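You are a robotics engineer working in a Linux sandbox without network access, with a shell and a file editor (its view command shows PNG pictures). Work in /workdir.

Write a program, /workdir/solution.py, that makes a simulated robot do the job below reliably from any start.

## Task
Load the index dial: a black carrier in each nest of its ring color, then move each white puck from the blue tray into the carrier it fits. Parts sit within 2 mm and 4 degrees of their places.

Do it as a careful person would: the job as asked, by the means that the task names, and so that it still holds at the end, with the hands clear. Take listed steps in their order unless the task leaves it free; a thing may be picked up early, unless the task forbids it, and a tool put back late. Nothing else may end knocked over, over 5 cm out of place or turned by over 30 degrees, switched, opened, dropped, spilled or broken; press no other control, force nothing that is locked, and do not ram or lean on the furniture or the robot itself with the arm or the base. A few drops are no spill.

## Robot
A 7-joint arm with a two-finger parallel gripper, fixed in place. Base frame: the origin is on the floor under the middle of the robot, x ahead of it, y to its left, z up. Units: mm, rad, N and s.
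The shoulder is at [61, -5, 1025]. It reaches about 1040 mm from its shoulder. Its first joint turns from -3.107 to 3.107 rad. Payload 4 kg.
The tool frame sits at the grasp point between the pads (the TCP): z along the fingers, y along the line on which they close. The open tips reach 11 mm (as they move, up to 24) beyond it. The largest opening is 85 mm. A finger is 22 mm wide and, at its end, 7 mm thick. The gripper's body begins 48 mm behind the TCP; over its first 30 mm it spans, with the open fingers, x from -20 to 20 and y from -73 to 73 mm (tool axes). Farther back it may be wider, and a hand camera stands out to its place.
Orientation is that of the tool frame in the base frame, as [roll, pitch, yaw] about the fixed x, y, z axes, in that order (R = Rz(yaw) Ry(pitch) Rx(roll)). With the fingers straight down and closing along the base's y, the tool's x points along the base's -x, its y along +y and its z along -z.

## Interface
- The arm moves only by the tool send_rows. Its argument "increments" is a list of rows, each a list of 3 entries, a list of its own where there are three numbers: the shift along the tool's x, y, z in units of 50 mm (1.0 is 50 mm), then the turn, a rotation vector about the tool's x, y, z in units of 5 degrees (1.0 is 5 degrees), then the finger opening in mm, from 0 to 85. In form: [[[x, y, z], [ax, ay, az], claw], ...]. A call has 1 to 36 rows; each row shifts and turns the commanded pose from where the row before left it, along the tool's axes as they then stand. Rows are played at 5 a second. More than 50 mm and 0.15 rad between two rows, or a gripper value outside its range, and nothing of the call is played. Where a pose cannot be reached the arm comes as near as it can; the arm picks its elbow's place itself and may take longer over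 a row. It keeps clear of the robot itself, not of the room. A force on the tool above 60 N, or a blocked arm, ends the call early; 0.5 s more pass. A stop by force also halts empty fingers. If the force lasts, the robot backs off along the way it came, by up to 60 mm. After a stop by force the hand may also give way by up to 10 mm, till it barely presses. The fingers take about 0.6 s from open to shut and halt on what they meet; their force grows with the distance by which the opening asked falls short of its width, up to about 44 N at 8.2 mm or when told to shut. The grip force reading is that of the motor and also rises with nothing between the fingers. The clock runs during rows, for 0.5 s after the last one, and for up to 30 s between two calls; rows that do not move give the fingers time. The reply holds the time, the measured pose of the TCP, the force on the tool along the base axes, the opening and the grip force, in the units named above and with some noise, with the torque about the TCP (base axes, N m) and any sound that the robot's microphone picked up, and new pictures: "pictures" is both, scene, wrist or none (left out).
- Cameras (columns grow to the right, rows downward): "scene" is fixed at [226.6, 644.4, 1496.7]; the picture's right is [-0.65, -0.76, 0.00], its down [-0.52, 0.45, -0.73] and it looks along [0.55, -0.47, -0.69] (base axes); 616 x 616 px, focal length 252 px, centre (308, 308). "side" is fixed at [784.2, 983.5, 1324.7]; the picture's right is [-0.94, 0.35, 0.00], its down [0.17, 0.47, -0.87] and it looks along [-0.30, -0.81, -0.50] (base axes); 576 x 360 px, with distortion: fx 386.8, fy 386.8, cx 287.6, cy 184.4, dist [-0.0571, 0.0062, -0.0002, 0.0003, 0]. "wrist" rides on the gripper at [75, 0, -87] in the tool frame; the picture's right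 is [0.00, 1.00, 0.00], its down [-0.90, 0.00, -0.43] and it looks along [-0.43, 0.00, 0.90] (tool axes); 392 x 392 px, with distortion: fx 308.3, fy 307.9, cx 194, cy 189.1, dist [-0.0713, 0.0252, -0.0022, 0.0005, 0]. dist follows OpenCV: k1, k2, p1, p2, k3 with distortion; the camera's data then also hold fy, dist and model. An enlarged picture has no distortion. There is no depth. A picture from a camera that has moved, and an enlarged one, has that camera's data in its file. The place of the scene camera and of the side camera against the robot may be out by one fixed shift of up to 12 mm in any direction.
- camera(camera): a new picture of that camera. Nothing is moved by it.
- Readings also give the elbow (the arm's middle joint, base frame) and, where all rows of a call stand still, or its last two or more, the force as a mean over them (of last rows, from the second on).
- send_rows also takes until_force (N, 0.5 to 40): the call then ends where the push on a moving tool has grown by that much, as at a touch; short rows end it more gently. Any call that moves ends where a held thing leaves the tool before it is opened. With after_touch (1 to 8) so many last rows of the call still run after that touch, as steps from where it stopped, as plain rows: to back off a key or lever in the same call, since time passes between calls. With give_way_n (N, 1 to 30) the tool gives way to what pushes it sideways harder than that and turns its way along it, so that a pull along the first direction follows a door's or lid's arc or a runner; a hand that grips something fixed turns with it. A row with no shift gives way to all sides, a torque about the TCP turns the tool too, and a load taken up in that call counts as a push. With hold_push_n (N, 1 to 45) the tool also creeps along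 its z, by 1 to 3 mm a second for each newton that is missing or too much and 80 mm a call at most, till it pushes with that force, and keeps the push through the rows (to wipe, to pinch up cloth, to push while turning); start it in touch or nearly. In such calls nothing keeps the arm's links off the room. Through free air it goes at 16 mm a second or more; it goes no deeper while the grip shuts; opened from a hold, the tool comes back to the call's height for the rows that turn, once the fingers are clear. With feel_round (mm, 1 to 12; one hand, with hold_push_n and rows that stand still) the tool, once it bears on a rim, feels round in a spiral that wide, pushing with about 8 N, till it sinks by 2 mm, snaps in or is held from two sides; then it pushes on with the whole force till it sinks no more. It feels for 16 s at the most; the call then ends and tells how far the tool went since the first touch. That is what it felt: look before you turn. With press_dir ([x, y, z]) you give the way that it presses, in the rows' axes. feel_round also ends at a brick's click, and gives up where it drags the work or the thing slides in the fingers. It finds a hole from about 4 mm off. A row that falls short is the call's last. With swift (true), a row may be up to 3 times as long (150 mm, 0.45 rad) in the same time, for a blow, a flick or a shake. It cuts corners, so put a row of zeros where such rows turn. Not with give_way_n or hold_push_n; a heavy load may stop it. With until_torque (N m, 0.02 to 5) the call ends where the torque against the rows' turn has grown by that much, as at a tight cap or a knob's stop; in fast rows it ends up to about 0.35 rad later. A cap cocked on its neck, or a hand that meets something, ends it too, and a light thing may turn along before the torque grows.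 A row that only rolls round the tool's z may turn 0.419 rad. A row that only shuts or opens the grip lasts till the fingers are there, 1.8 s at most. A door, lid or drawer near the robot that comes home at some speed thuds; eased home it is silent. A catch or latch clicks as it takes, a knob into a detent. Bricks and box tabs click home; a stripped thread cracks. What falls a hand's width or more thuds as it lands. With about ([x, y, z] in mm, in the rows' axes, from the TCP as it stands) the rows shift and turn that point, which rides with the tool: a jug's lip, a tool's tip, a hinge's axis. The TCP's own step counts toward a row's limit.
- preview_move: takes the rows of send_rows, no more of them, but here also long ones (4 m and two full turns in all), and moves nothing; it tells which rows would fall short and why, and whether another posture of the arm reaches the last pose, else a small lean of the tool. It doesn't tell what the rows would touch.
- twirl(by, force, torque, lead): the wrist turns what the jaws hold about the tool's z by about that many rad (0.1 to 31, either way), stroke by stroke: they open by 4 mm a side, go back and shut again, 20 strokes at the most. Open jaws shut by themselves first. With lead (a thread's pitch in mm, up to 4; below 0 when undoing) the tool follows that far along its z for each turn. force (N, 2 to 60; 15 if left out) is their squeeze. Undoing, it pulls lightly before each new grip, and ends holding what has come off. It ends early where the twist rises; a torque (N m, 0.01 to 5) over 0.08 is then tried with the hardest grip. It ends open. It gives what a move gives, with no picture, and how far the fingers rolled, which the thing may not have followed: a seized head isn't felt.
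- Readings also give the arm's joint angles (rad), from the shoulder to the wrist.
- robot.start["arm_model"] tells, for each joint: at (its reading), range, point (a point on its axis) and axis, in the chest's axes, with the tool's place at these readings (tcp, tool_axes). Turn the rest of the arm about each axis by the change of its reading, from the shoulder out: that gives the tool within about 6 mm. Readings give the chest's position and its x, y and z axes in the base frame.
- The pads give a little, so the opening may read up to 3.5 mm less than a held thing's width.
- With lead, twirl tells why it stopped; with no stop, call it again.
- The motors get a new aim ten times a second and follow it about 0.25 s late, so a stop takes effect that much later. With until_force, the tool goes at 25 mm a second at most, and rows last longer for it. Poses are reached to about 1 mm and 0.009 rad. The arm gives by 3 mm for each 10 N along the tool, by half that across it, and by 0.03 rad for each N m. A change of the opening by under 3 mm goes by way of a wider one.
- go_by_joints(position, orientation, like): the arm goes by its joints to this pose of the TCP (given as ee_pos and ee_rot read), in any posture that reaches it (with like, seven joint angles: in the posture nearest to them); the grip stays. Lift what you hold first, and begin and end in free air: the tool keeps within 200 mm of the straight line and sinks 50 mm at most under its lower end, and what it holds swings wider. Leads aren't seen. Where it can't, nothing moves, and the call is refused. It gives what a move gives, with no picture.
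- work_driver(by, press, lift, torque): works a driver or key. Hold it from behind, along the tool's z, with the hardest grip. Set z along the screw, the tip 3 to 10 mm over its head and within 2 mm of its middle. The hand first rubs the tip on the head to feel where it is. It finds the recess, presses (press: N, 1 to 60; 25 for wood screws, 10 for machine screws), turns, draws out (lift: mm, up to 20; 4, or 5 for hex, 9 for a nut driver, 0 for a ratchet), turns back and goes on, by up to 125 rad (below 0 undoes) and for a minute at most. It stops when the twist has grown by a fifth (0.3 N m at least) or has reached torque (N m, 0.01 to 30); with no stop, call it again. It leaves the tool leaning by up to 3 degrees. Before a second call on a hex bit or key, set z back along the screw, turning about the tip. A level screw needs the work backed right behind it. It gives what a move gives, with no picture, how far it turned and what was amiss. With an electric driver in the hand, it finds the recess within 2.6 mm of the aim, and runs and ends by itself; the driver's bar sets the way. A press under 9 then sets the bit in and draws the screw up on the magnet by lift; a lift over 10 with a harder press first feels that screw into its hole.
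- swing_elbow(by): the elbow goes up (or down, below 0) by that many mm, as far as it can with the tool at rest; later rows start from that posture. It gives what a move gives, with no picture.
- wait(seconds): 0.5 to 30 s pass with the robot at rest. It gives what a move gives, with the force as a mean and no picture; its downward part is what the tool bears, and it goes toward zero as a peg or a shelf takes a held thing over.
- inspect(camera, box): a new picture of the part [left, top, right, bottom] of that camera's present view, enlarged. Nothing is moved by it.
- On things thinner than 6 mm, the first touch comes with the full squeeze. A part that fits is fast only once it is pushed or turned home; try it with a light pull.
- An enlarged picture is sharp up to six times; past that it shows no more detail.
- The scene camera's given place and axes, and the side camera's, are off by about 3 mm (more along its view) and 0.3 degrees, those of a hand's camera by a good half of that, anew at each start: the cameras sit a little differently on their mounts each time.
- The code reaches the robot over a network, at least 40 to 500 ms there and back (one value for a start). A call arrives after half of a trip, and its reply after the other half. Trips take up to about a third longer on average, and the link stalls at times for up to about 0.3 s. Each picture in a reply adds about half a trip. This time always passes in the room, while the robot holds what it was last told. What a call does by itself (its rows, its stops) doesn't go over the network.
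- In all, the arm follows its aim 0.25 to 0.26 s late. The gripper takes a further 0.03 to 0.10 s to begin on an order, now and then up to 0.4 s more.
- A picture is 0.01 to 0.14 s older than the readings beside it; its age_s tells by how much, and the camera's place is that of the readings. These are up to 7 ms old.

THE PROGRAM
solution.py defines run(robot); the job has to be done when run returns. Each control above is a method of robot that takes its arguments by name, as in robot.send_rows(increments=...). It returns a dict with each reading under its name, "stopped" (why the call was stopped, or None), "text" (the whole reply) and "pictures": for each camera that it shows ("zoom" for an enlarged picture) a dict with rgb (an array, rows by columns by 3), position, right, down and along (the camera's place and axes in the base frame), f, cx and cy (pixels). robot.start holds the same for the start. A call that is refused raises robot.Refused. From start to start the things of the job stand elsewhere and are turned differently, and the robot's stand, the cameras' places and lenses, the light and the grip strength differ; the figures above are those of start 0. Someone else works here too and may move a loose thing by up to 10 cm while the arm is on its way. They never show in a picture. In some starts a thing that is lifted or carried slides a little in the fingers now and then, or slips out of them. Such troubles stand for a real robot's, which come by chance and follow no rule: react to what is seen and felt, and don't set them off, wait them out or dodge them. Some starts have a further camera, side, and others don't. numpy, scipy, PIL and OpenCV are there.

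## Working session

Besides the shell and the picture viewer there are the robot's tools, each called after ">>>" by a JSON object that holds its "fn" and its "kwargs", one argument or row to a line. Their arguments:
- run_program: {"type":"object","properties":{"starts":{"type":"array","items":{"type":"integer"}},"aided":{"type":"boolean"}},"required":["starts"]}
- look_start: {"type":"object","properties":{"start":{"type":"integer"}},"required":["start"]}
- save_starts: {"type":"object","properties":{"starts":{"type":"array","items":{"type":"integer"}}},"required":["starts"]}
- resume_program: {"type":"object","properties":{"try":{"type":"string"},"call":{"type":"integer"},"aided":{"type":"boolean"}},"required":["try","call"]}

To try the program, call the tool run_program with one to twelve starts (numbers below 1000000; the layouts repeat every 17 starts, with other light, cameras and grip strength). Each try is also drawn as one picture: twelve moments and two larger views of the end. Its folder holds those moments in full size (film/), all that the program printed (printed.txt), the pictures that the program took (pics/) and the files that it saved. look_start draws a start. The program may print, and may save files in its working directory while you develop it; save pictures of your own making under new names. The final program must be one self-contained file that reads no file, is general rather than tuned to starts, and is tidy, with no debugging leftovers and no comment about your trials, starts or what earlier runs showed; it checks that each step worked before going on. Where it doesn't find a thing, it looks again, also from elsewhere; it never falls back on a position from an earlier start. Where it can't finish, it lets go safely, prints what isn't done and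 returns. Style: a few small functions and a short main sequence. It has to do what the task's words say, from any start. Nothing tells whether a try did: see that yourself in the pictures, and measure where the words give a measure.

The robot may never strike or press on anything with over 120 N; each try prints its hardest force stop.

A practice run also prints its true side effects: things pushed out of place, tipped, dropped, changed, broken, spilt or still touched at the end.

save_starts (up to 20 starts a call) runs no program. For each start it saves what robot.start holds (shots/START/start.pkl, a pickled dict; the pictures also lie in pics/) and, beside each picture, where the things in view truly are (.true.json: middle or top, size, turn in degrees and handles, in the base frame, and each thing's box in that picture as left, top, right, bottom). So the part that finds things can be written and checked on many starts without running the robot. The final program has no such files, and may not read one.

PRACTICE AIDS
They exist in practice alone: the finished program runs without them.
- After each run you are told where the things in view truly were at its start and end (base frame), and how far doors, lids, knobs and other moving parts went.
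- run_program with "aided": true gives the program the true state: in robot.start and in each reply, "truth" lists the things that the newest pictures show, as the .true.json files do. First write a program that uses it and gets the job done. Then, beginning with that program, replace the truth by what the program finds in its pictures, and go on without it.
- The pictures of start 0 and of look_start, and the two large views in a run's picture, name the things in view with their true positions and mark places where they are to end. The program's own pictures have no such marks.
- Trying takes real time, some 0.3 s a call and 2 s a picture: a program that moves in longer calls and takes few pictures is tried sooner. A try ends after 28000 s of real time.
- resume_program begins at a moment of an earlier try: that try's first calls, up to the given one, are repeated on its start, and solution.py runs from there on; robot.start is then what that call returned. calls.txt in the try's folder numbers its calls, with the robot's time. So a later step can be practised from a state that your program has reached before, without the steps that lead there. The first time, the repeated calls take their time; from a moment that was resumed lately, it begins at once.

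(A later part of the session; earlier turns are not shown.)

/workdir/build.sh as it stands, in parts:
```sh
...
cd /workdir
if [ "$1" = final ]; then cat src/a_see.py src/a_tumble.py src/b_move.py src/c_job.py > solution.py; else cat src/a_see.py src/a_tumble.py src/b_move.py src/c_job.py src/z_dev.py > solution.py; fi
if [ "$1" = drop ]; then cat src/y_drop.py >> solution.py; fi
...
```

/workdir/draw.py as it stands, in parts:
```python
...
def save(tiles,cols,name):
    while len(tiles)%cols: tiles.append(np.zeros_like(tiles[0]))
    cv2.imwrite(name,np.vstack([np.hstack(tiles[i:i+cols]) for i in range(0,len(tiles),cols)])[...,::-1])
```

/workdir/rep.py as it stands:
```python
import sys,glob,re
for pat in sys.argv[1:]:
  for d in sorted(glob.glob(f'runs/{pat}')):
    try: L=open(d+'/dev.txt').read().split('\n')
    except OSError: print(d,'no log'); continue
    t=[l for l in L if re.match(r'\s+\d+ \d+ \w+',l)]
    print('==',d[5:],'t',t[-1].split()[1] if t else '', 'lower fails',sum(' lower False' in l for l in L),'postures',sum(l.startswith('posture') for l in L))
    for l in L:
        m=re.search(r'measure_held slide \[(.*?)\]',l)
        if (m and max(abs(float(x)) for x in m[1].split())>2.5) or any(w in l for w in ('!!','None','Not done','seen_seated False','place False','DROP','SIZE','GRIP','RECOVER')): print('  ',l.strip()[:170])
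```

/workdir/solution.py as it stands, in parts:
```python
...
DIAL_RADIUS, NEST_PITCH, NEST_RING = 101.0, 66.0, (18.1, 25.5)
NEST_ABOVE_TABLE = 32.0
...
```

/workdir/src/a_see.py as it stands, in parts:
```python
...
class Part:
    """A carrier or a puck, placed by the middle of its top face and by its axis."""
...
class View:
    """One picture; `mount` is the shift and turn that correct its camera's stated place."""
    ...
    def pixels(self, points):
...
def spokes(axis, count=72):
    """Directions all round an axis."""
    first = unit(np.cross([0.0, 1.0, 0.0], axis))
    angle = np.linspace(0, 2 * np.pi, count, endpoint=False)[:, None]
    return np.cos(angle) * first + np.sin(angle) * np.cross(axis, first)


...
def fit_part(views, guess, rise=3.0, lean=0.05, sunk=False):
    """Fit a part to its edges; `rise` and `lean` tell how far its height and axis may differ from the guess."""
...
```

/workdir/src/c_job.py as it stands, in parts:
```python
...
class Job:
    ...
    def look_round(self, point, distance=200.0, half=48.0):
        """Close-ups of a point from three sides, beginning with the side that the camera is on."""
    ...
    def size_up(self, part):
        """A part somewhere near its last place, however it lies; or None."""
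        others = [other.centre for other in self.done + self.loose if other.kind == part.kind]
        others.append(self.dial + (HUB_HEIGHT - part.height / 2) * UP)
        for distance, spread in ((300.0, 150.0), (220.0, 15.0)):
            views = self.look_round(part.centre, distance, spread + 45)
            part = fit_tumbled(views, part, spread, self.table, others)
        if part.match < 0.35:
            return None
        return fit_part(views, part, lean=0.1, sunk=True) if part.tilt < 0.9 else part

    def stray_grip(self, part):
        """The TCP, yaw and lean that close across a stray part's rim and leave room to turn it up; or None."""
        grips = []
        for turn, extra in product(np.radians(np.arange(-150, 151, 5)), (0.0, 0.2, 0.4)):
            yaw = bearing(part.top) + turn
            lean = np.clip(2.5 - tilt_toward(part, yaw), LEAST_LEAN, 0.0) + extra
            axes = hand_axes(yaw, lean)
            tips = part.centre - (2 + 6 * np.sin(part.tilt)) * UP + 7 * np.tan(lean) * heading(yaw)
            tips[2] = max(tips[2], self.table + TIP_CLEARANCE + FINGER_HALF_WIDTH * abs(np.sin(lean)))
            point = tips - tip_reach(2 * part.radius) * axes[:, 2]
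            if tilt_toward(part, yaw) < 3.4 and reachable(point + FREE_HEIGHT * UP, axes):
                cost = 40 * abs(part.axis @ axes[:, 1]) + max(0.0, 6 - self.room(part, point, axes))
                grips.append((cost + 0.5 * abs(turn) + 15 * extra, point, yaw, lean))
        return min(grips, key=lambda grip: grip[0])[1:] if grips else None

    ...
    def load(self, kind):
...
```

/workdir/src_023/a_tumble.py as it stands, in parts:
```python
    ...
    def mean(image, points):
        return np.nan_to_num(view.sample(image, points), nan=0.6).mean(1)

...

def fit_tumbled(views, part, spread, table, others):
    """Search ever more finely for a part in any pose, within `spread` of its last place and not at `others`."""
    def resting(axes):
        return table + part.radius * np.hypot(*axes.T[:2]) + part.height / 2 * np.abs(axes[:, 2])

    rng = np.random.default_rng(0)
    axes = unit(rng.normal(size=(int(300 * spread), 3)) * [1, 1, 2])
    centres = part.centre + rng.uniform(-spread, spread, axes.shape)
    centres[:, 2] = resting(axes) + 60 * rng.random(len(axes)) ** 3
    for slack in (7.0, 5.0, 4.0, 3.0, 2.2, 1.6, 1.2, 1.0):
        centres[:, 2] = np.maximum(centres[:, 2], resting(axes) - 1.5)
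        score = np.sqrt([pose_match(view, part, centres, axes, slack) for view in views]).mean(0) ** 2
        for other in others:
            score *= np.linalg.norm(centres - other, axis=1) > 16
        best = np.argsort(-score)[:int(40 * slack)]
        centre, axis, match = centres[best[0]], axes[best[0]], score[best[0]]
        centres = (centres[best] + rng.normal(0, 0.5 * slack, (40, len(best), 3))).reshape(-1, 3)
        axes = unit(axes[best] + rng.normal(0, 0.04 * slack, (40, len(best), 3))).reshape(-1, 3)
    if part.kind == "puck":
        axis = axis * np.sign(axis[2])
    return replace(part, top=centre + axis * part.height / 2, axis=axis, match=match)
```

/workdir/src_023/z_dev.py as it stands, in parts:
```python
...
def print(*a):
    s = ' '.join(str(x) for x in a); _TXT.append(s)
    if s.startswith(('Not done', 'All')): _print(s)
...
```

```bash
cd /workdir && for d in runs/025_*; do echo $d $(grep -m1 "^dial" $d/dev.txt | cut -c1-35) drops $(grep -c "^DROP" $d/dev.txt) rec $(grep -c "RECOVER True" $d/dev.txt) fail $(grep -c "RECOVER False" $d/dev.txt) sitsNone $(grep -c "sits None" $d/dev.txt) lowerF $(grep -c "lower False" $d/dev.txt) post $(grep -c "^posture" $d/dev.txt); grep -h "Not done\|PINCH" $d/dev.txt; done; grep -h "SIZE" runs/025_*/dev.txt | sed 's/.*SIZE //' | grep -v " t0$" | cut -c1-110
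```

```text
runs/025_start64 dial [653.45, -52.16, 827.13] [ 0.8 drops 8 rec 7 fail 1 sitsNone 0 lowerF 0 post 9
runs/025_start65 dial [453.57, -51.52, 827.47] [ 0.1 drops 8 rec 9 fail 2 sitsNone 1 lowerF 8 post 14
runs/025_start69 dial [554.09, -102.28, 827.29] [1.5 drops 5 rec 4 fail 4 sitsNone 0 lowerF 0 post 3
Not done: not every carrier could be found and seated. Not seated: red carrier, green puck, yellow puck, red puck, red puck, yellow puck, green puck.
runs/025_start71 dial [503.38, 97.55, 826.94] [-0.9 drops 5 rec 8 fail 0 sitsNone 0 lowerF 0 post 5
c y [596.5  58.5 828.5] t54.9 m0.55 tilt 55 true-d [-1.   0.1  0.3] t56
p r [ 601.8 -209.2  818.1] t0.3 m1.00 tilt 0 true-d [-1.2 -0.1  0.6] t180
p r [ 520.5 -150.   814.1] t0.6 m0.95 tilt 1 true-d [-0.5  0.1  0.6] t180
p g [555.  -51.6 836.6] t75.0 m0.39 tilt 75 true-d [-32.9  33.6 -14.9] t180
None None
p g [534.3 -52.9 821.1] t85.9 m0.61 tilt 86 true-d [ 65.7  17.9 -30.6] t47
p g [534.7 -52.7 824.5] t86.3 m0.62 tilt 86 true-d [ 66.2  18.4 -27.1] t47
p g [534.3 -52.2 822.2] t86.7 m0.62 tilt 87 true-d [ 65.8  18.9 -29.4] t47
p g [534.6 -51.9 822.3] t85.8 m0.62 tilt 86 true-d [ 66.   19.2 -29.4] t47
p g [534.4 -49.8 822. ] t87.2 m0.65 tilt 87 true-d [ 65.9  21.4 -29.5] t47
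p g [534.4 -52.7 820.6] t85.8 m0.63 tilt 86 true-d [ 65.9  18.2 -31.1] t47
p g [534.4 -49.3 822.3] t88.0 m0.63 tilt 88 true-d [ 65.9  22.1 -29. ] t47
p r [ 385.2 -178.5  815. ] t0.4 m0.99 tilt 0 true-d [-0.9  0.5  1.5] t180
p y [ 543.8 -165.5  814.7] t0.4 m0.99 tilt 0 true-d [-0.1  0.5  1.2] t180
p y [518.7 -83.5 865.5] t21.5 m0.96 tilt 21 true-d [-0.7  0.9  0.7] t159
p y [568.6 137.8 814.5] t0.7 m0.98 tilt 1 true-d [-0.4  0.9  1. ] t180
p g [534.1 -52.6 819.9] t85.5 m0.59 tilt 85 true-d [ 32.5  31.5 -29.8] t180
p g [534.7 -52.9 822.5] t85.6 m0.60 tilt 86 true-d [ 33.1  31.  -27.3] t180
p g [534.3 -52.  821.1] t86.4 m0.56 tilt 86 true-d [ 32.8  32.  -28.5] t180
p g [534.3 -52.8 821.6] t86.6 m0.58 tilt 87 true-d [ 32.8  31.4 -28. ] t180
p g [466.8 -74.2 858.5] t41.4 m0.80 tilt 41 true-d [-0.2  0.8  1.4] t45
p g [477.7 -51.5 856.5] t60.1 m0.71 tilt 60 true-d [-0.3  0.2 -0.2] t59
p g [477.9 -50.9 857.1] t60.8 m0.70 tilt 61 true-d [0.  0.7 0.4] t59
p g [477.9 -50.2 858.8] t59.9 m0.72 tilt 60 true-d [-0.1  0.3  2.1] t60
None None
None None
None None
None None
c g [511.3 236.2 824.7] t89.9 m0.53 tilt 90 true-d [-0.8  0.3  0.7] t90
p g [593.  -67.3 813.6] t89.3 m0.90 tilt 89 true-d [-1.2 -0.   0.4] t90
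p r [462.3 -27.2 821.4] t8.0 m1.00 tilt 8 true-d [-0.9 -0.9  0. ] t9
```

```bash
cd /workdir && python3 rep.py '025_start69' | grep -A6 "DROP.* red" | cut -c1-150 | head -24; echo; python3 rep.py '025_start65' | awk '/DROP.*green/{n++} n>=1' | grep -v "GRIP\|SIZE p g .534" | cut -c1-150 | tail -42; grep -h "lower False" runs/025_start65/dev.txt
```

```text
   DROP 156 red r 78 []
   157 275 place False
   170 299 size_up SIZE None None
   170 299 recover RECOVER False
   234 407 size_up SIZE None None
   234 407 recover RECOVER False
   243 422 pick None w 68.2

   360 702 place False
   380 749 take_hold None w 44.5
   399 793 take_hold None w 44.5
   419 845 take_hold None w 43.9
   439 897 take_hold None w 43.5
   459 949 take_hold None w 44.1
   479 1001 take_hold None w 44.6
   499 1053 take_hold None w 44.4
   499 1053 recover RECOVER False
   DROP 586 red r 68 [('lar', [-68.0, -127.0, 804.0], 180)]
   587 1210 place False
   599 1233 size_up SIZE p r [ 385.2 -178.5  815. ] t0.4 m0.99 tilt 0 true-d [-0.9  0.5  1.5] t180
   599 1233 recover RECOVER True
   DROP 637 yellow r 76 [('med', [90.0, -114.0, 804.0], 180)]
   638 1306 place False
   650 1328 size_up SIZE p y [ 543.8 -165.5  814.7] t0.4 m0.99 tilt 0 true-d [-0.1  0.5  1.2] t180
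   650 1328 recover RECOVER True
   684 sits None
   696 1407 size_up SIZE p y [518.7 -83.5 865.5] t21.5 m0.96 tilt 21 true-d [-0.7  0.9  0.7] t159
   718 1459 size_up SIZE p y [568.6 137.8 814.5] t0.7 m0.98 tilt 1 true-d [-0.4  0.9  1. ] t180
   718 1459 recover RECOVER True
   800 1604 take_hold None w 44.1
   819 1648 take_hold None w 44.5
   839 1700 take_hold None w 44.0
   859 1752 take_hold None w 43.7
   879 1804 take_hold None w 44.5
   899 1856 take_hold None w 44.4
   919 1908 take_hold None w 44.1
   919 1908 recover RECOVER False
   966 1997 size_up SIZE p g [466.8 -74.2 858.5] t41.4 m0.80 tilt 41 true-d [-0.2  0.8  1.4] t45
   988 2048 size_up SIZE p g [577.1 140.6 814.6] t0.3 m1.00 tilt 0 true-d [0.  0.6 1.1] t0
   988 2048 recover RECOVER True
   DROP 1000 green r 46 [('sma', [30.0, 6.0, 852.0], 59)]
   1001 2074 place False
   1013 2098 size_up SIZE p g [477.7 -51.5 856.5] t60.1 m0.71 tilt 60 true-d [-0.3  0.2 -0.2] t59
   1019 2116 take_hold None w 44.3
   1032 2140 size_up SIZE p g [477.9 -50.9 857.1] t60.8 m0.70 tilt 61 true-d [0.  0.7 0.4] t59
   1038 2158 take_hold None w 43.5
   1051 2182 size_up SIZE p g [477.9 -50.2 858.8] t59.9 m0.72 tilt 60 true-d [-0.1  0.3  2.1] t60
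   !! 1060 send_rows 2213.3 [501.8, 316.2, 819.6] 24.0 ['stopped in row 22: the held thing left the tool; the commanded pose is now the measured one']
   1074 2242 size_up SIZE p g [533.7 342.2 814.4] t1.0 m1.00 tilt 1 true-d [-0.5  0.3  0.9] t0
   1074 2242 recover RECOVER True
  664 1356 lower False gap [ 2.5 -0.3 15.8]
  668 1361 lower False gap [-0.5  0.4 20.4]
  672 1366 lower False gap [ 1.2 -1.3 17.6]
  676 1371 lower False gap [-0.4  1.4 21.1]
  731 1484 lower False gap [ 2.   0.  15.7]
  735 1489 lower False gap [-0.8  0.  19.2]
  739 1494 lower False gap [ 0.3 -0.3 18.4]
  743 1500 lower False gap [-0.2  0.6 19.2]
```

```bash
cd /workdir && cat > ex22.py <<'E'
import pickle,numpy as np,cv2,solution as S
from PIL import Image
np.set_printoptions(precision=2,suppress=True)
L=pickle.load(open('runs/025_start65/log.pkl','rb')); mount=[e for e in L if e[0]=='dial'][0][1][1]
T=[e for e in L if e[0]=='tumble' and 360<e[1]<380]
rows=[]
for _,n,P,g,spread,table,others,r,truth in T[:2]:
    V=[S.View(p,mount) for p in P]; r=S.Part(**r); print(n,spread,r.centre,r.axis,r.match,[(t['centre'],t['tilt']) for t in truth if 'small test puck' in t['name']])
    row=[]
    for v in V:
        k=2.4 if spread>100 else 1.1
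        im=cv2.resize(v.picture['rgb'],None,fx=k,fy=k,interpolation=cv2.INTER_CUBIC)
        for h in (0,19):
            for p in r.top-h*r.axis+18*S.spokes(r.axis,36): cv2.circle(im,tuple(int(x) for x in (v.pixels(p)+0.5)*k),1,(255,0,255),-1)
        c=np.clip((v.pixels(np.array([480,-52,835.]))*k).astype(int),215,im.shape[0]-215); row.append(im[c[1]-215:c[1]+215,c[0]-215:c[0]+215])
    rows.append(np.hstack(row))
Image.fromarray(np.vstack(rows)).save('my/fa.png')
E
python3 ex22.py; grep -h -B1 "left the tool" runs/0{0[6-9],11,17,21,22}_*/dev.txt 2>/dev/null | grep -o "pick [cp]" | sort | uniq -c; grep -h "left the tool" runs/0{11,17,21,22}_*/dev.txt | awk '{print $8}' | tr '\n' ' '
```

```text
366 150.0 [544.49 -54.04 828.9 ] [ 0.98 -0.04  0.21] 0.6994848 [([426.0, -317.0, 808.0], 0), ([478.0, -71.0, 851.0], 47)]
372 15.0 [543.74 -53.1  820.42] [-1.    0.02  0.07] 0.6129362 [([426.0, -317.0, 808.0], 0), ([478.0, -71.0, 851.0], 47)]
     10 pick c
      1 pick p
46.2 45.8 46.2 46.1 46.1 36.6 46.1 45.8 46.2 46.2 
```

View /workdir/my/fa.png

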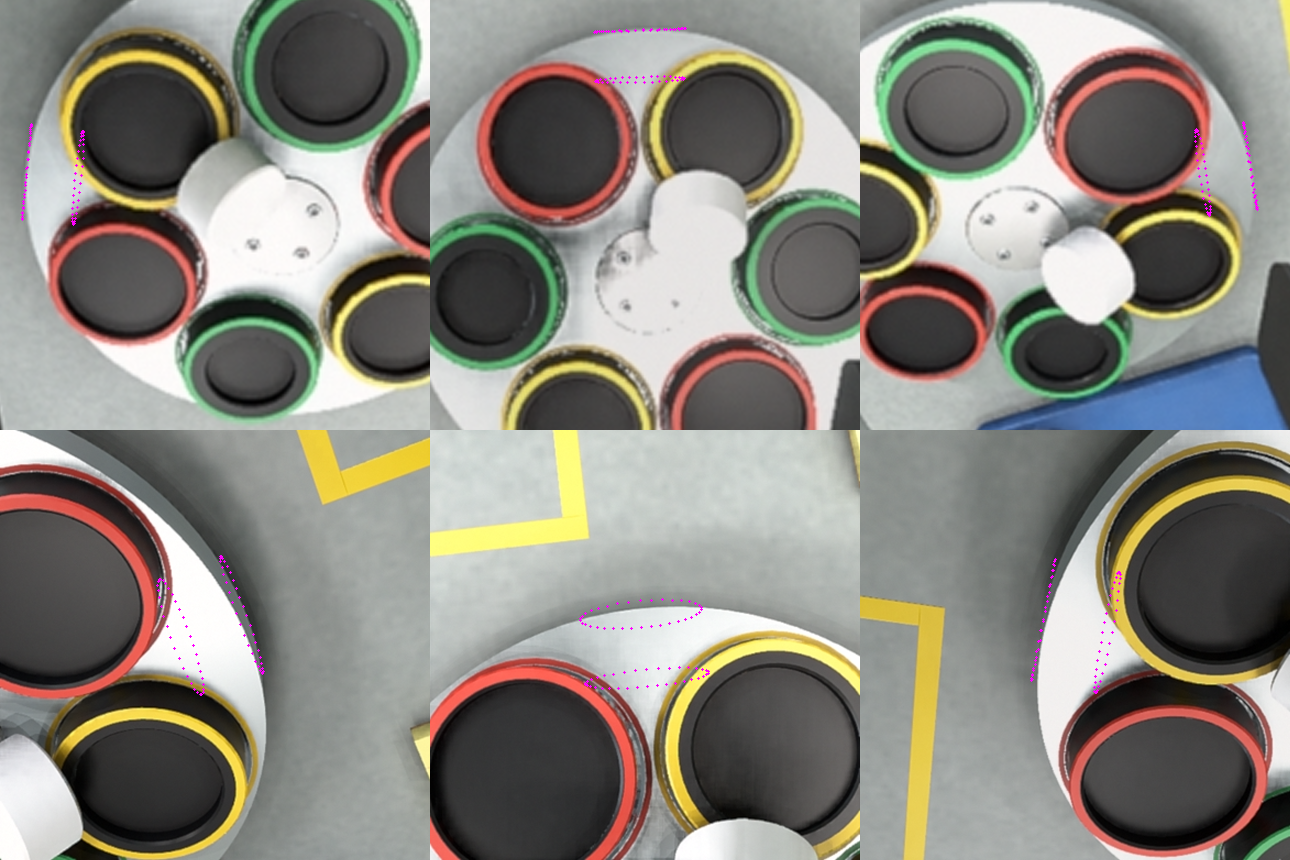

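```bash
cd /workdir && python3 - <<'E'
def edit(f,*pairs):
    s=open(f).read()
    for a,b in pairs:
        assert s.count(a)==1,a
        s=s.replace(a,b)
    open(f,'w').write(s)
edit('src/a_tumble.py',
('def fit_tumbled(views, part, spread, table, others):','def fit_tumbled(views, part, spread, dial, others):'),
('''    def resting(axes):
        return table + part.radius''','''    def resting(centres, axes):
        floor = dial[2] - NEST_ABOVE_TABLE * (np.hypot(*(centres - dial).T[:2]) > DIAL_RADIUS)
        return floor + part.radius'''),
('resting(axes) + 60 *','resting(centres, axes) + 60 *'),
('resting(axes) - 1.5','resting(centres, axes) - 1.5'))
edit('src/c_job.py',('fit_tumbled(views, part, spread, self.table, others)','fit_tumbled(views, part, spread, self.dial, others)'))
E
./build.sh final; cat > ex23.py <<'E'
import sys,glob,pickle,numpy as np
sys.path.insert(0,'my')
import solution as S, solution_023 as O
from multiprocessing import Pool
np.set_printoptions(precision=2,suppress=True,linewidth=200)
NAME={'green':'small','yellow':'medium','red':'large'}
def run(f):
    L=pickle.load(open(f,'rb')); dl=[e for e in L if e[0]=='dial'][0][1]; mount=dl[1]; dial=np.mean([q for _,q in dl[0]],0); out=[]
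    for e in L:
        if e[0]!='tumble': continue
        _,n,P,g,spread,table,others,r,truth=e
        if spread<100: continue
        b=S.fit_tumbled([S.View(p,mount) for p in P],S.Part(**g),spread,dial,others); a=S.Part(**r)
        T=[t for t in truth if f"{NAME[g['colour']]} test {g['kind']}" in t['name']]
        err=lambda p:min([np.linalg.norm(p.centre-t['centre']) for t in T]+[999])
        out.append((f[5:-8],n,g['kind'],round(err(a),1),round(float(a.match),2),round(err(b),1),round(float(b.match),2),(b.centre-dial).round().tolist(),round(np.degrees(b.tilt))))
    return out
if __name__=='__main__':
    R=[r for o in Pool(4).map(run,sorted(glob.glob('runs/01[56]*/log.pkl')+glob.glob('runs/025*/log.pkl')),1) for r in o]
    print(len(R),'old ok',sum(r[3]<10 for r in R),'new ok',sum(r[5]<10 for r in R))
    for r in R:
        if r[3]>=10 or r[5]>=10: print(*r)
E
OMP_NUM_THREADS=1 timeout 570 python3 ex23.py
```

```text
172 old ok 144 new ok 152
015_start48 466 puck 15.4 0.57 15.6 0.56 [-9.0, -123.0, -8.0] 50
016_start50 648 puck 66.6 0.32 16.3 0.36 [-53.0, 32.0, 38.0] 42
016_start50 684 puck 114.5 0.39 16.4 0.3 [-51.0, 31.0, 37.0] 33
016_start52 192 carrier 162.9 0.19 1.6 0.48 [-38.0, 306.0, -3.0] 91
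016_start52 229 carrier 16.6 0.26 72.2 0.11 [1.0, -73.0, 24.0] 141
025_start64 603 puck 17.7 0.41 104.1 0.47 [-84.0, 15.0, 53.0] 60
025_start64 621 puck 101.5 0.54 85.6 0.66 [-66.0, 39.0, 69.0] 56
025_start64 640 puck 111.8 0.43 111.7 0.42 [-91.0, 1.0, 17.0] 88
025_start64 659 puck 112.2 0.42 111.5 0.42 [-91.0, 2.0, 18.0] 85
025_start64 679 puck 112.8 0.43 71.8 0.43 [-59.0, 29.0, 41.0] 60
025_start65 366 puck 72.1 0.7 154.2 0.53 [-120.0, 19.0, -13.0] 55
025_start65 387 puck 73.7 0.69 67.2 0.53 [90.0, -5.0, 17.0] 85
025_start65 407 puck 74.2 0.67 66.9 0.52 [90.0, -5.0, 18.0] 86
025_start65 427 puck 72.3 0.71 67.1 0.55 [90.0, -5.0, 18.0] 84
025_start65 447 puck 74.3 0.69 67.2 0.53 [90.0, -4.0, 18.0] 81
025_start65 467 puck 74.0 0.69 67.3 0.54 [90.0, -5.0, 17.0] 85
025_start65 487 puck 71.8 0.68 22.3 0.51 [34.0, -8.0, 40.0] 82
025_start65 788 puck 82.6 0.5 2.2 0.51 [19.0, -24.0, 24.0] 14
025_start65 807 puck 80.5 0.68 1.7 0.65 [19.0, -24.0, 24.0] 43
025_start65 827 puck 80.4 0.65 1.5 0.62 [19.0, -24.0, 22.0] 45
025_start65 847 puck 80.5 0.66 1.0 0.67 [19.0, -25.0, 23.0] 43
025_start65 867 puck 78.1 0.62 1.5 0.68 [19.0, -25.0, 24.0] 43
025_start65 887 puck 80.9 0.69 1.1 0.55 [19.0, -25.0, 23.0] 46
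025_start65 907 puck 78.7 0.66 1.2 0.68 [19.0, -25.0, 23.0] 44
025_start69 164 carrier 291.3 0.18 385.5 0.19 [2.0, -71.0, 32.0] 99
025_start69 228 carrier 16.1 0.18 16.3 0.15 [-50.0, -38.0, 22.0] 9
025_start69 381 carrier 16.3 0.19 16.4 0.14 [-55.0, -30.0, 25.0] 28
025_start69 423 carrier 16.4 0.18 16.6 0.15 [-55.0, -30.0, 25.0] 155
```

```bash
cd /workdir && python3 - <<'E'
s=open('src/c_job.py').read()
a=s[s.index('        for distance, spread in ((300.0, 150.0), (220.0, 15.0)):'):s.index('    def stray_grip')]
b='''        wide = self.look_round(part.centre, 300.0, 195.0)
        for _ in range(4):
            guess = fit_tumbled(wide, part, 150.0, self.dial, others)
            views = self.look_round(guess.centre, 220.0, 60.0)
            seen = fit_tumbled(views, guess, 15.0, self.dial, others)
            if seen.match > (0.35 if part.kind == "carrier" else 0.6):
                return fit_part(views, seen, lean=0.1, sunk=True) if seen.tilt < 0.9 else seen
            others.append(guess.centre)
        return None

'''
open('src/c_job.py','w').write(s.replace(a,b))
E
sed -i 's/^DROP_SEED, DROP_P, .*/DROP_SEED, DROP_P, DROP_KINDS, DROP_NEAR, DROP_PACE = 4, 0.8, ("puck",), 85, 15.0/' src/y_drop.py; ./build.sh drop
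```

```text
(no output)
```

>>> {"fn": "run_program", "kwargs": {
  "starts": [65,64,68],
  "aided": true
}}

```text
start 65: the program ran to its end; ended at 1395 s after 719 calls; force stops 0; side effects: none; picture: runs/026_start65/film.png
truly, at the start (base frame, mm): small test carrier middle [429.0, 79.0, 804.0], turned 8.0 degrees; small test puck middle [426.0, -317.0, 808.0], turned -86.0 degrees; medium test carrier middle [347.0, 155.0, 804.0], turned 11.0 degrees; medium test puck middle [511.0, -384.0, 808.0], turned -86.0 degrees; large test carrier middle [581.0, 44.0, 804.0], turned 21.0 degrees; large test puck middle [402.0, -242.0, 808.0], turned -144.0 degrees; small test carrier middle [516.0, 326.0, 804.0], turned 26.0 degrees; small test puck middle [514.0, -220.0, 808.0], turned 5.0 degrees; medium test carrier middle [567.0, 136.0, 804.0], turned 95.0 degrees; medium test puck middle [483.0, -292.0, 808.0], turned 9.0 degrees; large test carrier middle [454.0, 167.0, 804.0], turned -161.0 degrees; large test puck middle [431.0, -390.0, 808.0], turned -86.0 degrees; infeed tray middle [465.0, -312.0, 800.0], turned -86.0 degrees
truly, at the end (base frame, mm): small test carrier middle [454.0, -118.0, 836.0], turned 85.0 degrees; small test puck middle [455.0, 14.0, 849.0], turned -45.0 degrees; medium test carrier middle [396.0, -19.0, 836.0], turned 66.0 degrees; medium test puck middle [511.0, -84.0, 849.0], turned 45.0 degrees; large test carrier middle [397.0, -86.0, 836.0], turned 32.0 degrees; large test puck middle [512.0, -19.0, 849.0], turned 93.0 degrees; small test carrier middle [455.0, 14.0, 836.0], turned -46.0 degrees; small test puck middle [430.0, 66.0, 813.0], turned -111.0 degrees; medium test carrier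 middle [511.0, -84.0, 836.0], turned 80.0 degrees; medium test puck middle [397.0, -20.0, 849.0], turned 161.0 degrees; large test carrier middle [512.0, -19.0, 836.0], turned 140.0 degrees; large test puck middle [397.0, -86.0, 849.0], turned -40.0 degrees; infeed tray middle [466.0, -312.0, 800.0], turned -86.0 degrees; notepad middle [665.0, -180.0, 799.0], turned -87.0 degrees; rubber stamp middle [670.0, -360.0, 834.0], turned -90.0 degrees; bench scale tare button middle [804.0, -215.0, 814.0], slid to -0.0 (shut 0.0, open 2.0)
truly, parts that move: bench scale tare button slides from 0 (shut) to 2 (open) mm: -0 at the start, -0 to -0 on the way, -0 at the end; emergency stop knob slides from 0 (shut) to 8 (open) mm: 0 at the start, 0 to 0 on the way, 0 at the end; read button slides from 0 (shut) to 4 (open) mm: -0 at the start, -0 to -0 on the way, -0 at the end; zero button slides from 0 (shut) to 4 (open) mm: -0 at the start, -0 to -0 on the way, -0 at the end; jog button slides from 0 (shut) to 4 (open) mm: -0 at the start, -0 to -0 on the way, -0 at the end
Not done: not every puck could be found and seated. Not seated: green puck.

start 64: the program ran to its end; ended at 1169 s after 686 calls; force stops 0; side effects: test puck on the floor; picture: runs/026_start64/film.png
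truly, at the start (base frame, mm): small test carrier middle [631.0, 81.0, 804.0], turned 147.0 degrees; small test puck middle [621.0, -263.0, 808.0], turned -77.0 degrees; medium test carrier middle [745.0, 91.0, 804.0], turned -149.0 degrees; medium test puck middle [715.0, -318.0, 808.0], turned -77.0 degrees; large test carrier middle [570.0, 303.0, 804.0], turned 22.0 degrees; large test puck middle [605.0, -192.0, 808.0], turned -77.0 degrees; small test carrier middle [730.0, 274.0, 804.0], turned -1.0 degrees; small test puck middle [695.0, -165.0, 808.0], turned 32.0 degrees; medium test carrier middle [609.0, 208.0, 804.0], turned 168.0 degrees; medium test puck middle [699.0, -246.0, 808.0], turned -77.0 degrees; large test carrier middle [659.0, 402.0, 804.0], turned -46.0 degrees; large test puck middle [637.0, -335.0, 808.0], turned -77.0 degrees
truly, at the end (base frame, mm): small test carrier middle [654.0, 14.0, 836.0], turned 132.0 degrees; small test puck middle [654.0, 14.0, 849.0], turned -53.0 degrees; medium test carrier middle [711.0, -85.0, 836.0], turned -97.0 degrees; medium test puck middle [711.0, -85.0, 849.0], turned 38.0 degrees; large test carrier middle [597.0, -85.0, 836.0], turned -67.0 degrees; large test puck middle [711.0, -20.0, 849.0], turned -136.0 degrees; small test carrier middle [655.0, -119.0, 836.0], turned -23.0 degrees; small test puck middle [655.0, -119.0, 849.0], turned 28.0 degrees; medium test carrier middle [596.0, -18.0, 836.0], turned 132.0 degrees; medium test puck middle [597.0, -19.0, 849.0], turned 40.0 degrees; large test carrier middle [711.0, -20.0, 836.0], turned -148.0 degrees; large test puck middle [227.0, -205.0, 9.0], turned -14.0 degrees; infeed tray middle [659.0, -252.0, 800.0], turned -77.0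 degrees; notepad middle [865.0, -180.0, 799.0], turned -87.0 degrees; ring gauge middle [855.0, 280.0, 802.0], turned -90.0 degrees; puck middle [1023.0, 36.0, 808.0], turned -90.0 degrees
truly, parts that move: bench scale tare button slides from 0 (shut) to 2 (open) mm: -0 at the start, -0 to -0 on the way, -0 at the end; zero button slides from 0 (shut) to 4 (open) mm: -0 at the start, -0 to -0 on the way, -0 at the end; read button slides from 0 (shut) to 4 (open) mm: -0 at the start, -0 to -0 on the way, -0 at the end
Not done: not every puck could be found and seated. Not seated: red puck.

start 68: the program ran to its end; ended at 780 s after 470 calls; force stops 0; side effects: none; picture: runs/026_start68/film.png
truly, at the start (base frame, mm): small test carrier middle [571.0, 419.0, 804.0], turned 148.0 degrees; small test puck middle [509.0, -141.0, 808.0], turned -94.0 degrees; medium test carrier middle [750.0, 284.0, 804.0], turned 113.0 degrees; medium test puck middle [584.0, -219.0, 808.0], turned -94.0 degrees; large test carrier middle [449.0, 515.0, 804.0], turned 103.0 degrees; large test puck middle [514.0, -68.0, 808.0], turned -94.0 degrees; small test carrier middle [632.0, 553.0, 804.0], turned 24.0 degrees; small test puck middle [579.0, -81.0, 808.0], turned -74.0 degrees; medium test carrier middle [485.0, 231.0, 804.0], turned 92.0 degrees; medium test puck middle [589.0, -146.0, 808.0], turned -94.0 degrees; large test carrier middle [577.0, 310.0, 804.0], turned -3.0 degrees; large test puck middle [504.0, -214.0, 808.0], turned -94.0 degrees; infeed tray middle [549.0, -141.0, 800.0], turned -94.0 degrees; notepad middle [765.0, -30.0, 799.0], turned -87.0 degrees
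truly, at the end (base frame, mm): small test carrier middle [555.0, 32.0, 836.0], turned 117.0 degrees; small test puck middle [554.0, 33.0, 849.0], turned -77.0 degrees; medium test carrier middle [496.0, 131.0, 836.0], turned 128.0 degrees; medium test puck middle [611.0, 65.0, 849.0], turned 49.0 degrees; large test carrier middle [612.0, 131.0, 836.0], turned 27.0 degrees; large test puck middle [612.0, 131.0, 849.0], turned -78.0 degrees; small test carrier middle [554.0, 164.0, 836.0], turned -12.0 degrees; small test puck middle [555.0, 165.0, 849.0], turned -7.0 degrees; medium test carrier middle [611.0, 65.0, 836.0], turned -170.0 degrees; medium test puck middle [497.0, 131.0, 849.0], turned 11.0 degrees; large test carrier middle [497.0, 65.0, 836.0], turned -72.0 degrees; large test puck middle [498.0, 66.0, 849.0], turned 138.0 degrees; infeed tray middle [549.0, -141.0, 800.0], turned -94.0 degrees; notepad middle [765.0, -30.0, 799.0], turned -87.0 degrees; rubber stamp middle [770.0, -210.0, 834.0], turned -90.0 degrees; puck middle [923.0, 186.0, 808.0], turned -90.0 degrees
truly, parts that move: zero button slides from 0 (shut) to 4 (open) mm: -0 at the start, -0 to -0 on the way, -0 at the end; read button slides from 0 (shut) to 4 (open) mm: -0 at the start, -0 to -0 on the way, -0 at the end
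```

```bash
cd /workdir; for d in runs/026_*; do echo $d $(grep -m1 "^dial" $d/dev.txt | cut -c1-30) drops $(grep -c "^DROP" $d/dev.txt) rec $(grep -c "RECOVER True" $d/dev.txt) fail $(grep -c "RECOVER False" $d/dev.txt) sitsNone $(grep -c "sits None" $d/dev.txt) lowerF $(grep -c "lower False" $d/dev.txt) miss $(grep -c "take_hold None" $d/dev.txt); grep -h "Not done\|PINCH" $d/dev.txt; done; grep -h "tumble 15.0" runs/026_*/dev.txt | sed 's/.*tumble 15.0 //' | grep -v "m0.9\|m1.0" | cut -c1-110 | head -30
```

```text
runs/026_start64 dial [653.47, -52.19, 827.13] drops 4 rec 3 fail 4 sitsNone 0 lowerF 0 miss 0
Not done: not every puck could be found and seated. Not seated: red puck.
runs/026_start65 dial [453.61, -51.55, 826.95] drops 4 rec 3 fail 4 sitsNone 0 lowerF 0 miss 1
Not done: not every puck could be found and seated. Not seated: green puck.
runs/026_start68 dial [554.06, 98.39, 827.18] [ drops 3 rec 3 fail 0 sitsNone 0 lowerF 0 miss 0
p r [594.5 -20.4 874.9] t36.5 m0.36 tilt 37  true-d [-3.   4.2 18.3] t0
p r [570.4 -52.4 850.7] t86.6 m0.29 tilt 87  true-d [-36.  -34.3   1.2] t0
p r [658.1  15.5 872.7] t51.4 m0.27 tilt 51  true-d [-3.2  0.1 17.8] t0
p r [ 555.3 -212.8  821.7] t80.0 m0.31 tilt 80  true-d [-168.9  103.2   12.1] t0
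p r [595.2 -19.8 872.8] t33.9 m0.38 tilt 34  true-d [-3.6  4.2 15.9] t0
p r [570.2 -52.7 851. ] t85.7 m0.26 tilt 86  true-d [-36.2 -34.5   1.3] t0
p r [712.  -15.3 873.1] t35.1 m0.40 tilt 35  true-d [-3.6  1.8 16.3] t0
p r [657.2  17.4 872.5] t50.6 m0.27 tilt 51  true-d [-3.6  0.7 17.5] t0
p r [593.2 -21.6 873.3] t39.3 m0.38 tilt 39  true-d [-4.6  3.4 16.9] t0
p r [715.2 -86.5 872.8] t44.8 m0.35 tilt 45  true-d [-2.4 -2.2 17.1] t0
p r [570.4 -52.3 850.9] t86.0 m0.27 tilt 86  true-d [-36.  -34.2   1.3] t0
p r [712.6 -16.2 873.2] t35.5 m0.38 tilt 35  true-d [-3.3  1.4 16.5] t0
p r [593.  -21.2 873.1] t35.4 m0.36 tilt 35  true-d [-5.2  3.1 16.4] t0
p r [711.2 -82.  872.8] t40.8 m0.37 tilt 41  true-d [-2.1 -2.8 16.6] t0
p r [570.1 -52.5 851.7] t86.1 m0.28 tilt 86  true-d [-36.4 -34.4   2.1] t0
p r [712.  -16.6 873.5] t34.4 m0.40 tilt 34  true-d [-4.2  2.  16.7] t0
p g [338.9 -23.1 818.3] t86.1 m0.27 tilt 86  true-d [-81.7 -90.4   4.6] t90
p g [357.4 -54.8 848. ] t74.5 m0.35 tilt 75  true-d [ -63.5 -120.    32.4] t90
p g [358.7 -46.7 848.9] t70.3 m0.39 tilt 70  true-d [ -62.3 -112.9   32.7] t90
p g [420.9  69.9 814.6] t89.9 m0.62 tilt 90  true-d [-0.1  0.9  1.6] t90
p g [438.5  62.4 813.1] t88.1 m0.59 tilt 88  true-d [-0.3 -0.1 -0.3] t90
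p g [339.8 -21.7 822.4] t85.7 m0.27 tilt 86  true-d [-80.9 -89.5   8.7] t90
p g [359.8 -43.1 849.3] t70.0 m0.42 tilt 70  true-d [ -61.3 -109.7   33.1] t90
p g [353.    1.1 846.9] t75.0 m0.27 tilt 75  true-d [-68.8 -69.   31.4] t90
p g [471.3 -70.4 865.4] t59.0 m0.27 tilt 59  true-d [-39.5  21.8  11.5] t0
p g [551.2 -49.9 847.1] t81.0 m0.37 tilt 81  true-d [ 29.9 -31.2  -3.4] t0
p g [509.7 -93.  873.3] t53.2 m0.55 tilt 53  true-d [-1.2 -1.4 18.6] t0
p g [510.7 -93.3 874.3] t54.1 m0.49 tilt 54  true-d [-0.3 -1.6 19.7] t0
p g [471.2 -70.  865.3] t57.4 m0.28 tilt 57  true-d [-38.8  22.   11.2] t0
p g [510.7 -93.1 874.3] t55.1 m0.46 tilt 55  true-d [-0.3 -1.3 19.9] t0
```

```bash
cd /workdir && cat build.sh && wc -l src/*.py && ls
```

```text
#!/bin/sh
cd /workdir
if [ "$1" = final ]; then cat src/a_see.py src/a_tumble.py src/b_move.py src/c_job.py > solution.py; else cat src/a_see.py src/a_tumble.py src/b_move.py src/c_job.py src/z_dev.py > solution.py; fi
if [ "$1" = drop ]; then cat src/y_drop.py >> solution.py; fi
if [ "$1" = collect ]; then cat src/y_collect.py >> solution.py; fi
python3 -c "import solution"
  319 src/a_see.py
   57 src/a_tumble.py
  138 src/b_move.py
  464 src/c_job.py
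   27 src/y_collect.py
   35 src/y_drop.py
   78 src/z_dev.py
 1118 total
build.sh
draw.py
ev.py
ex1.py
ex10.py
ex11.py
ex12.py
ex13.py
ex14.py
ex15.py
ex16.py
ex17.py
ex18.py
ex19.py
ex2.py
ex20.py
ex21.py
ex22.py
ex23.py
ex3.py
ex4.py
ex5.py
ex6.py
ex7.py
ex8.py
ex9.py
geo0.py
geo1.py
geo2.py
m.npy
m.py
mont.py
mont2.py
my
pics
rep.py
runs
seat_data.pkl
shots
solution.py
src
src_007
src_011
src_017
src_023
st.py
start0
summ.py
t1.py
t_33.png
t_52.png
t_52b.png
t_55.png
t_edges.png
x.npy
```

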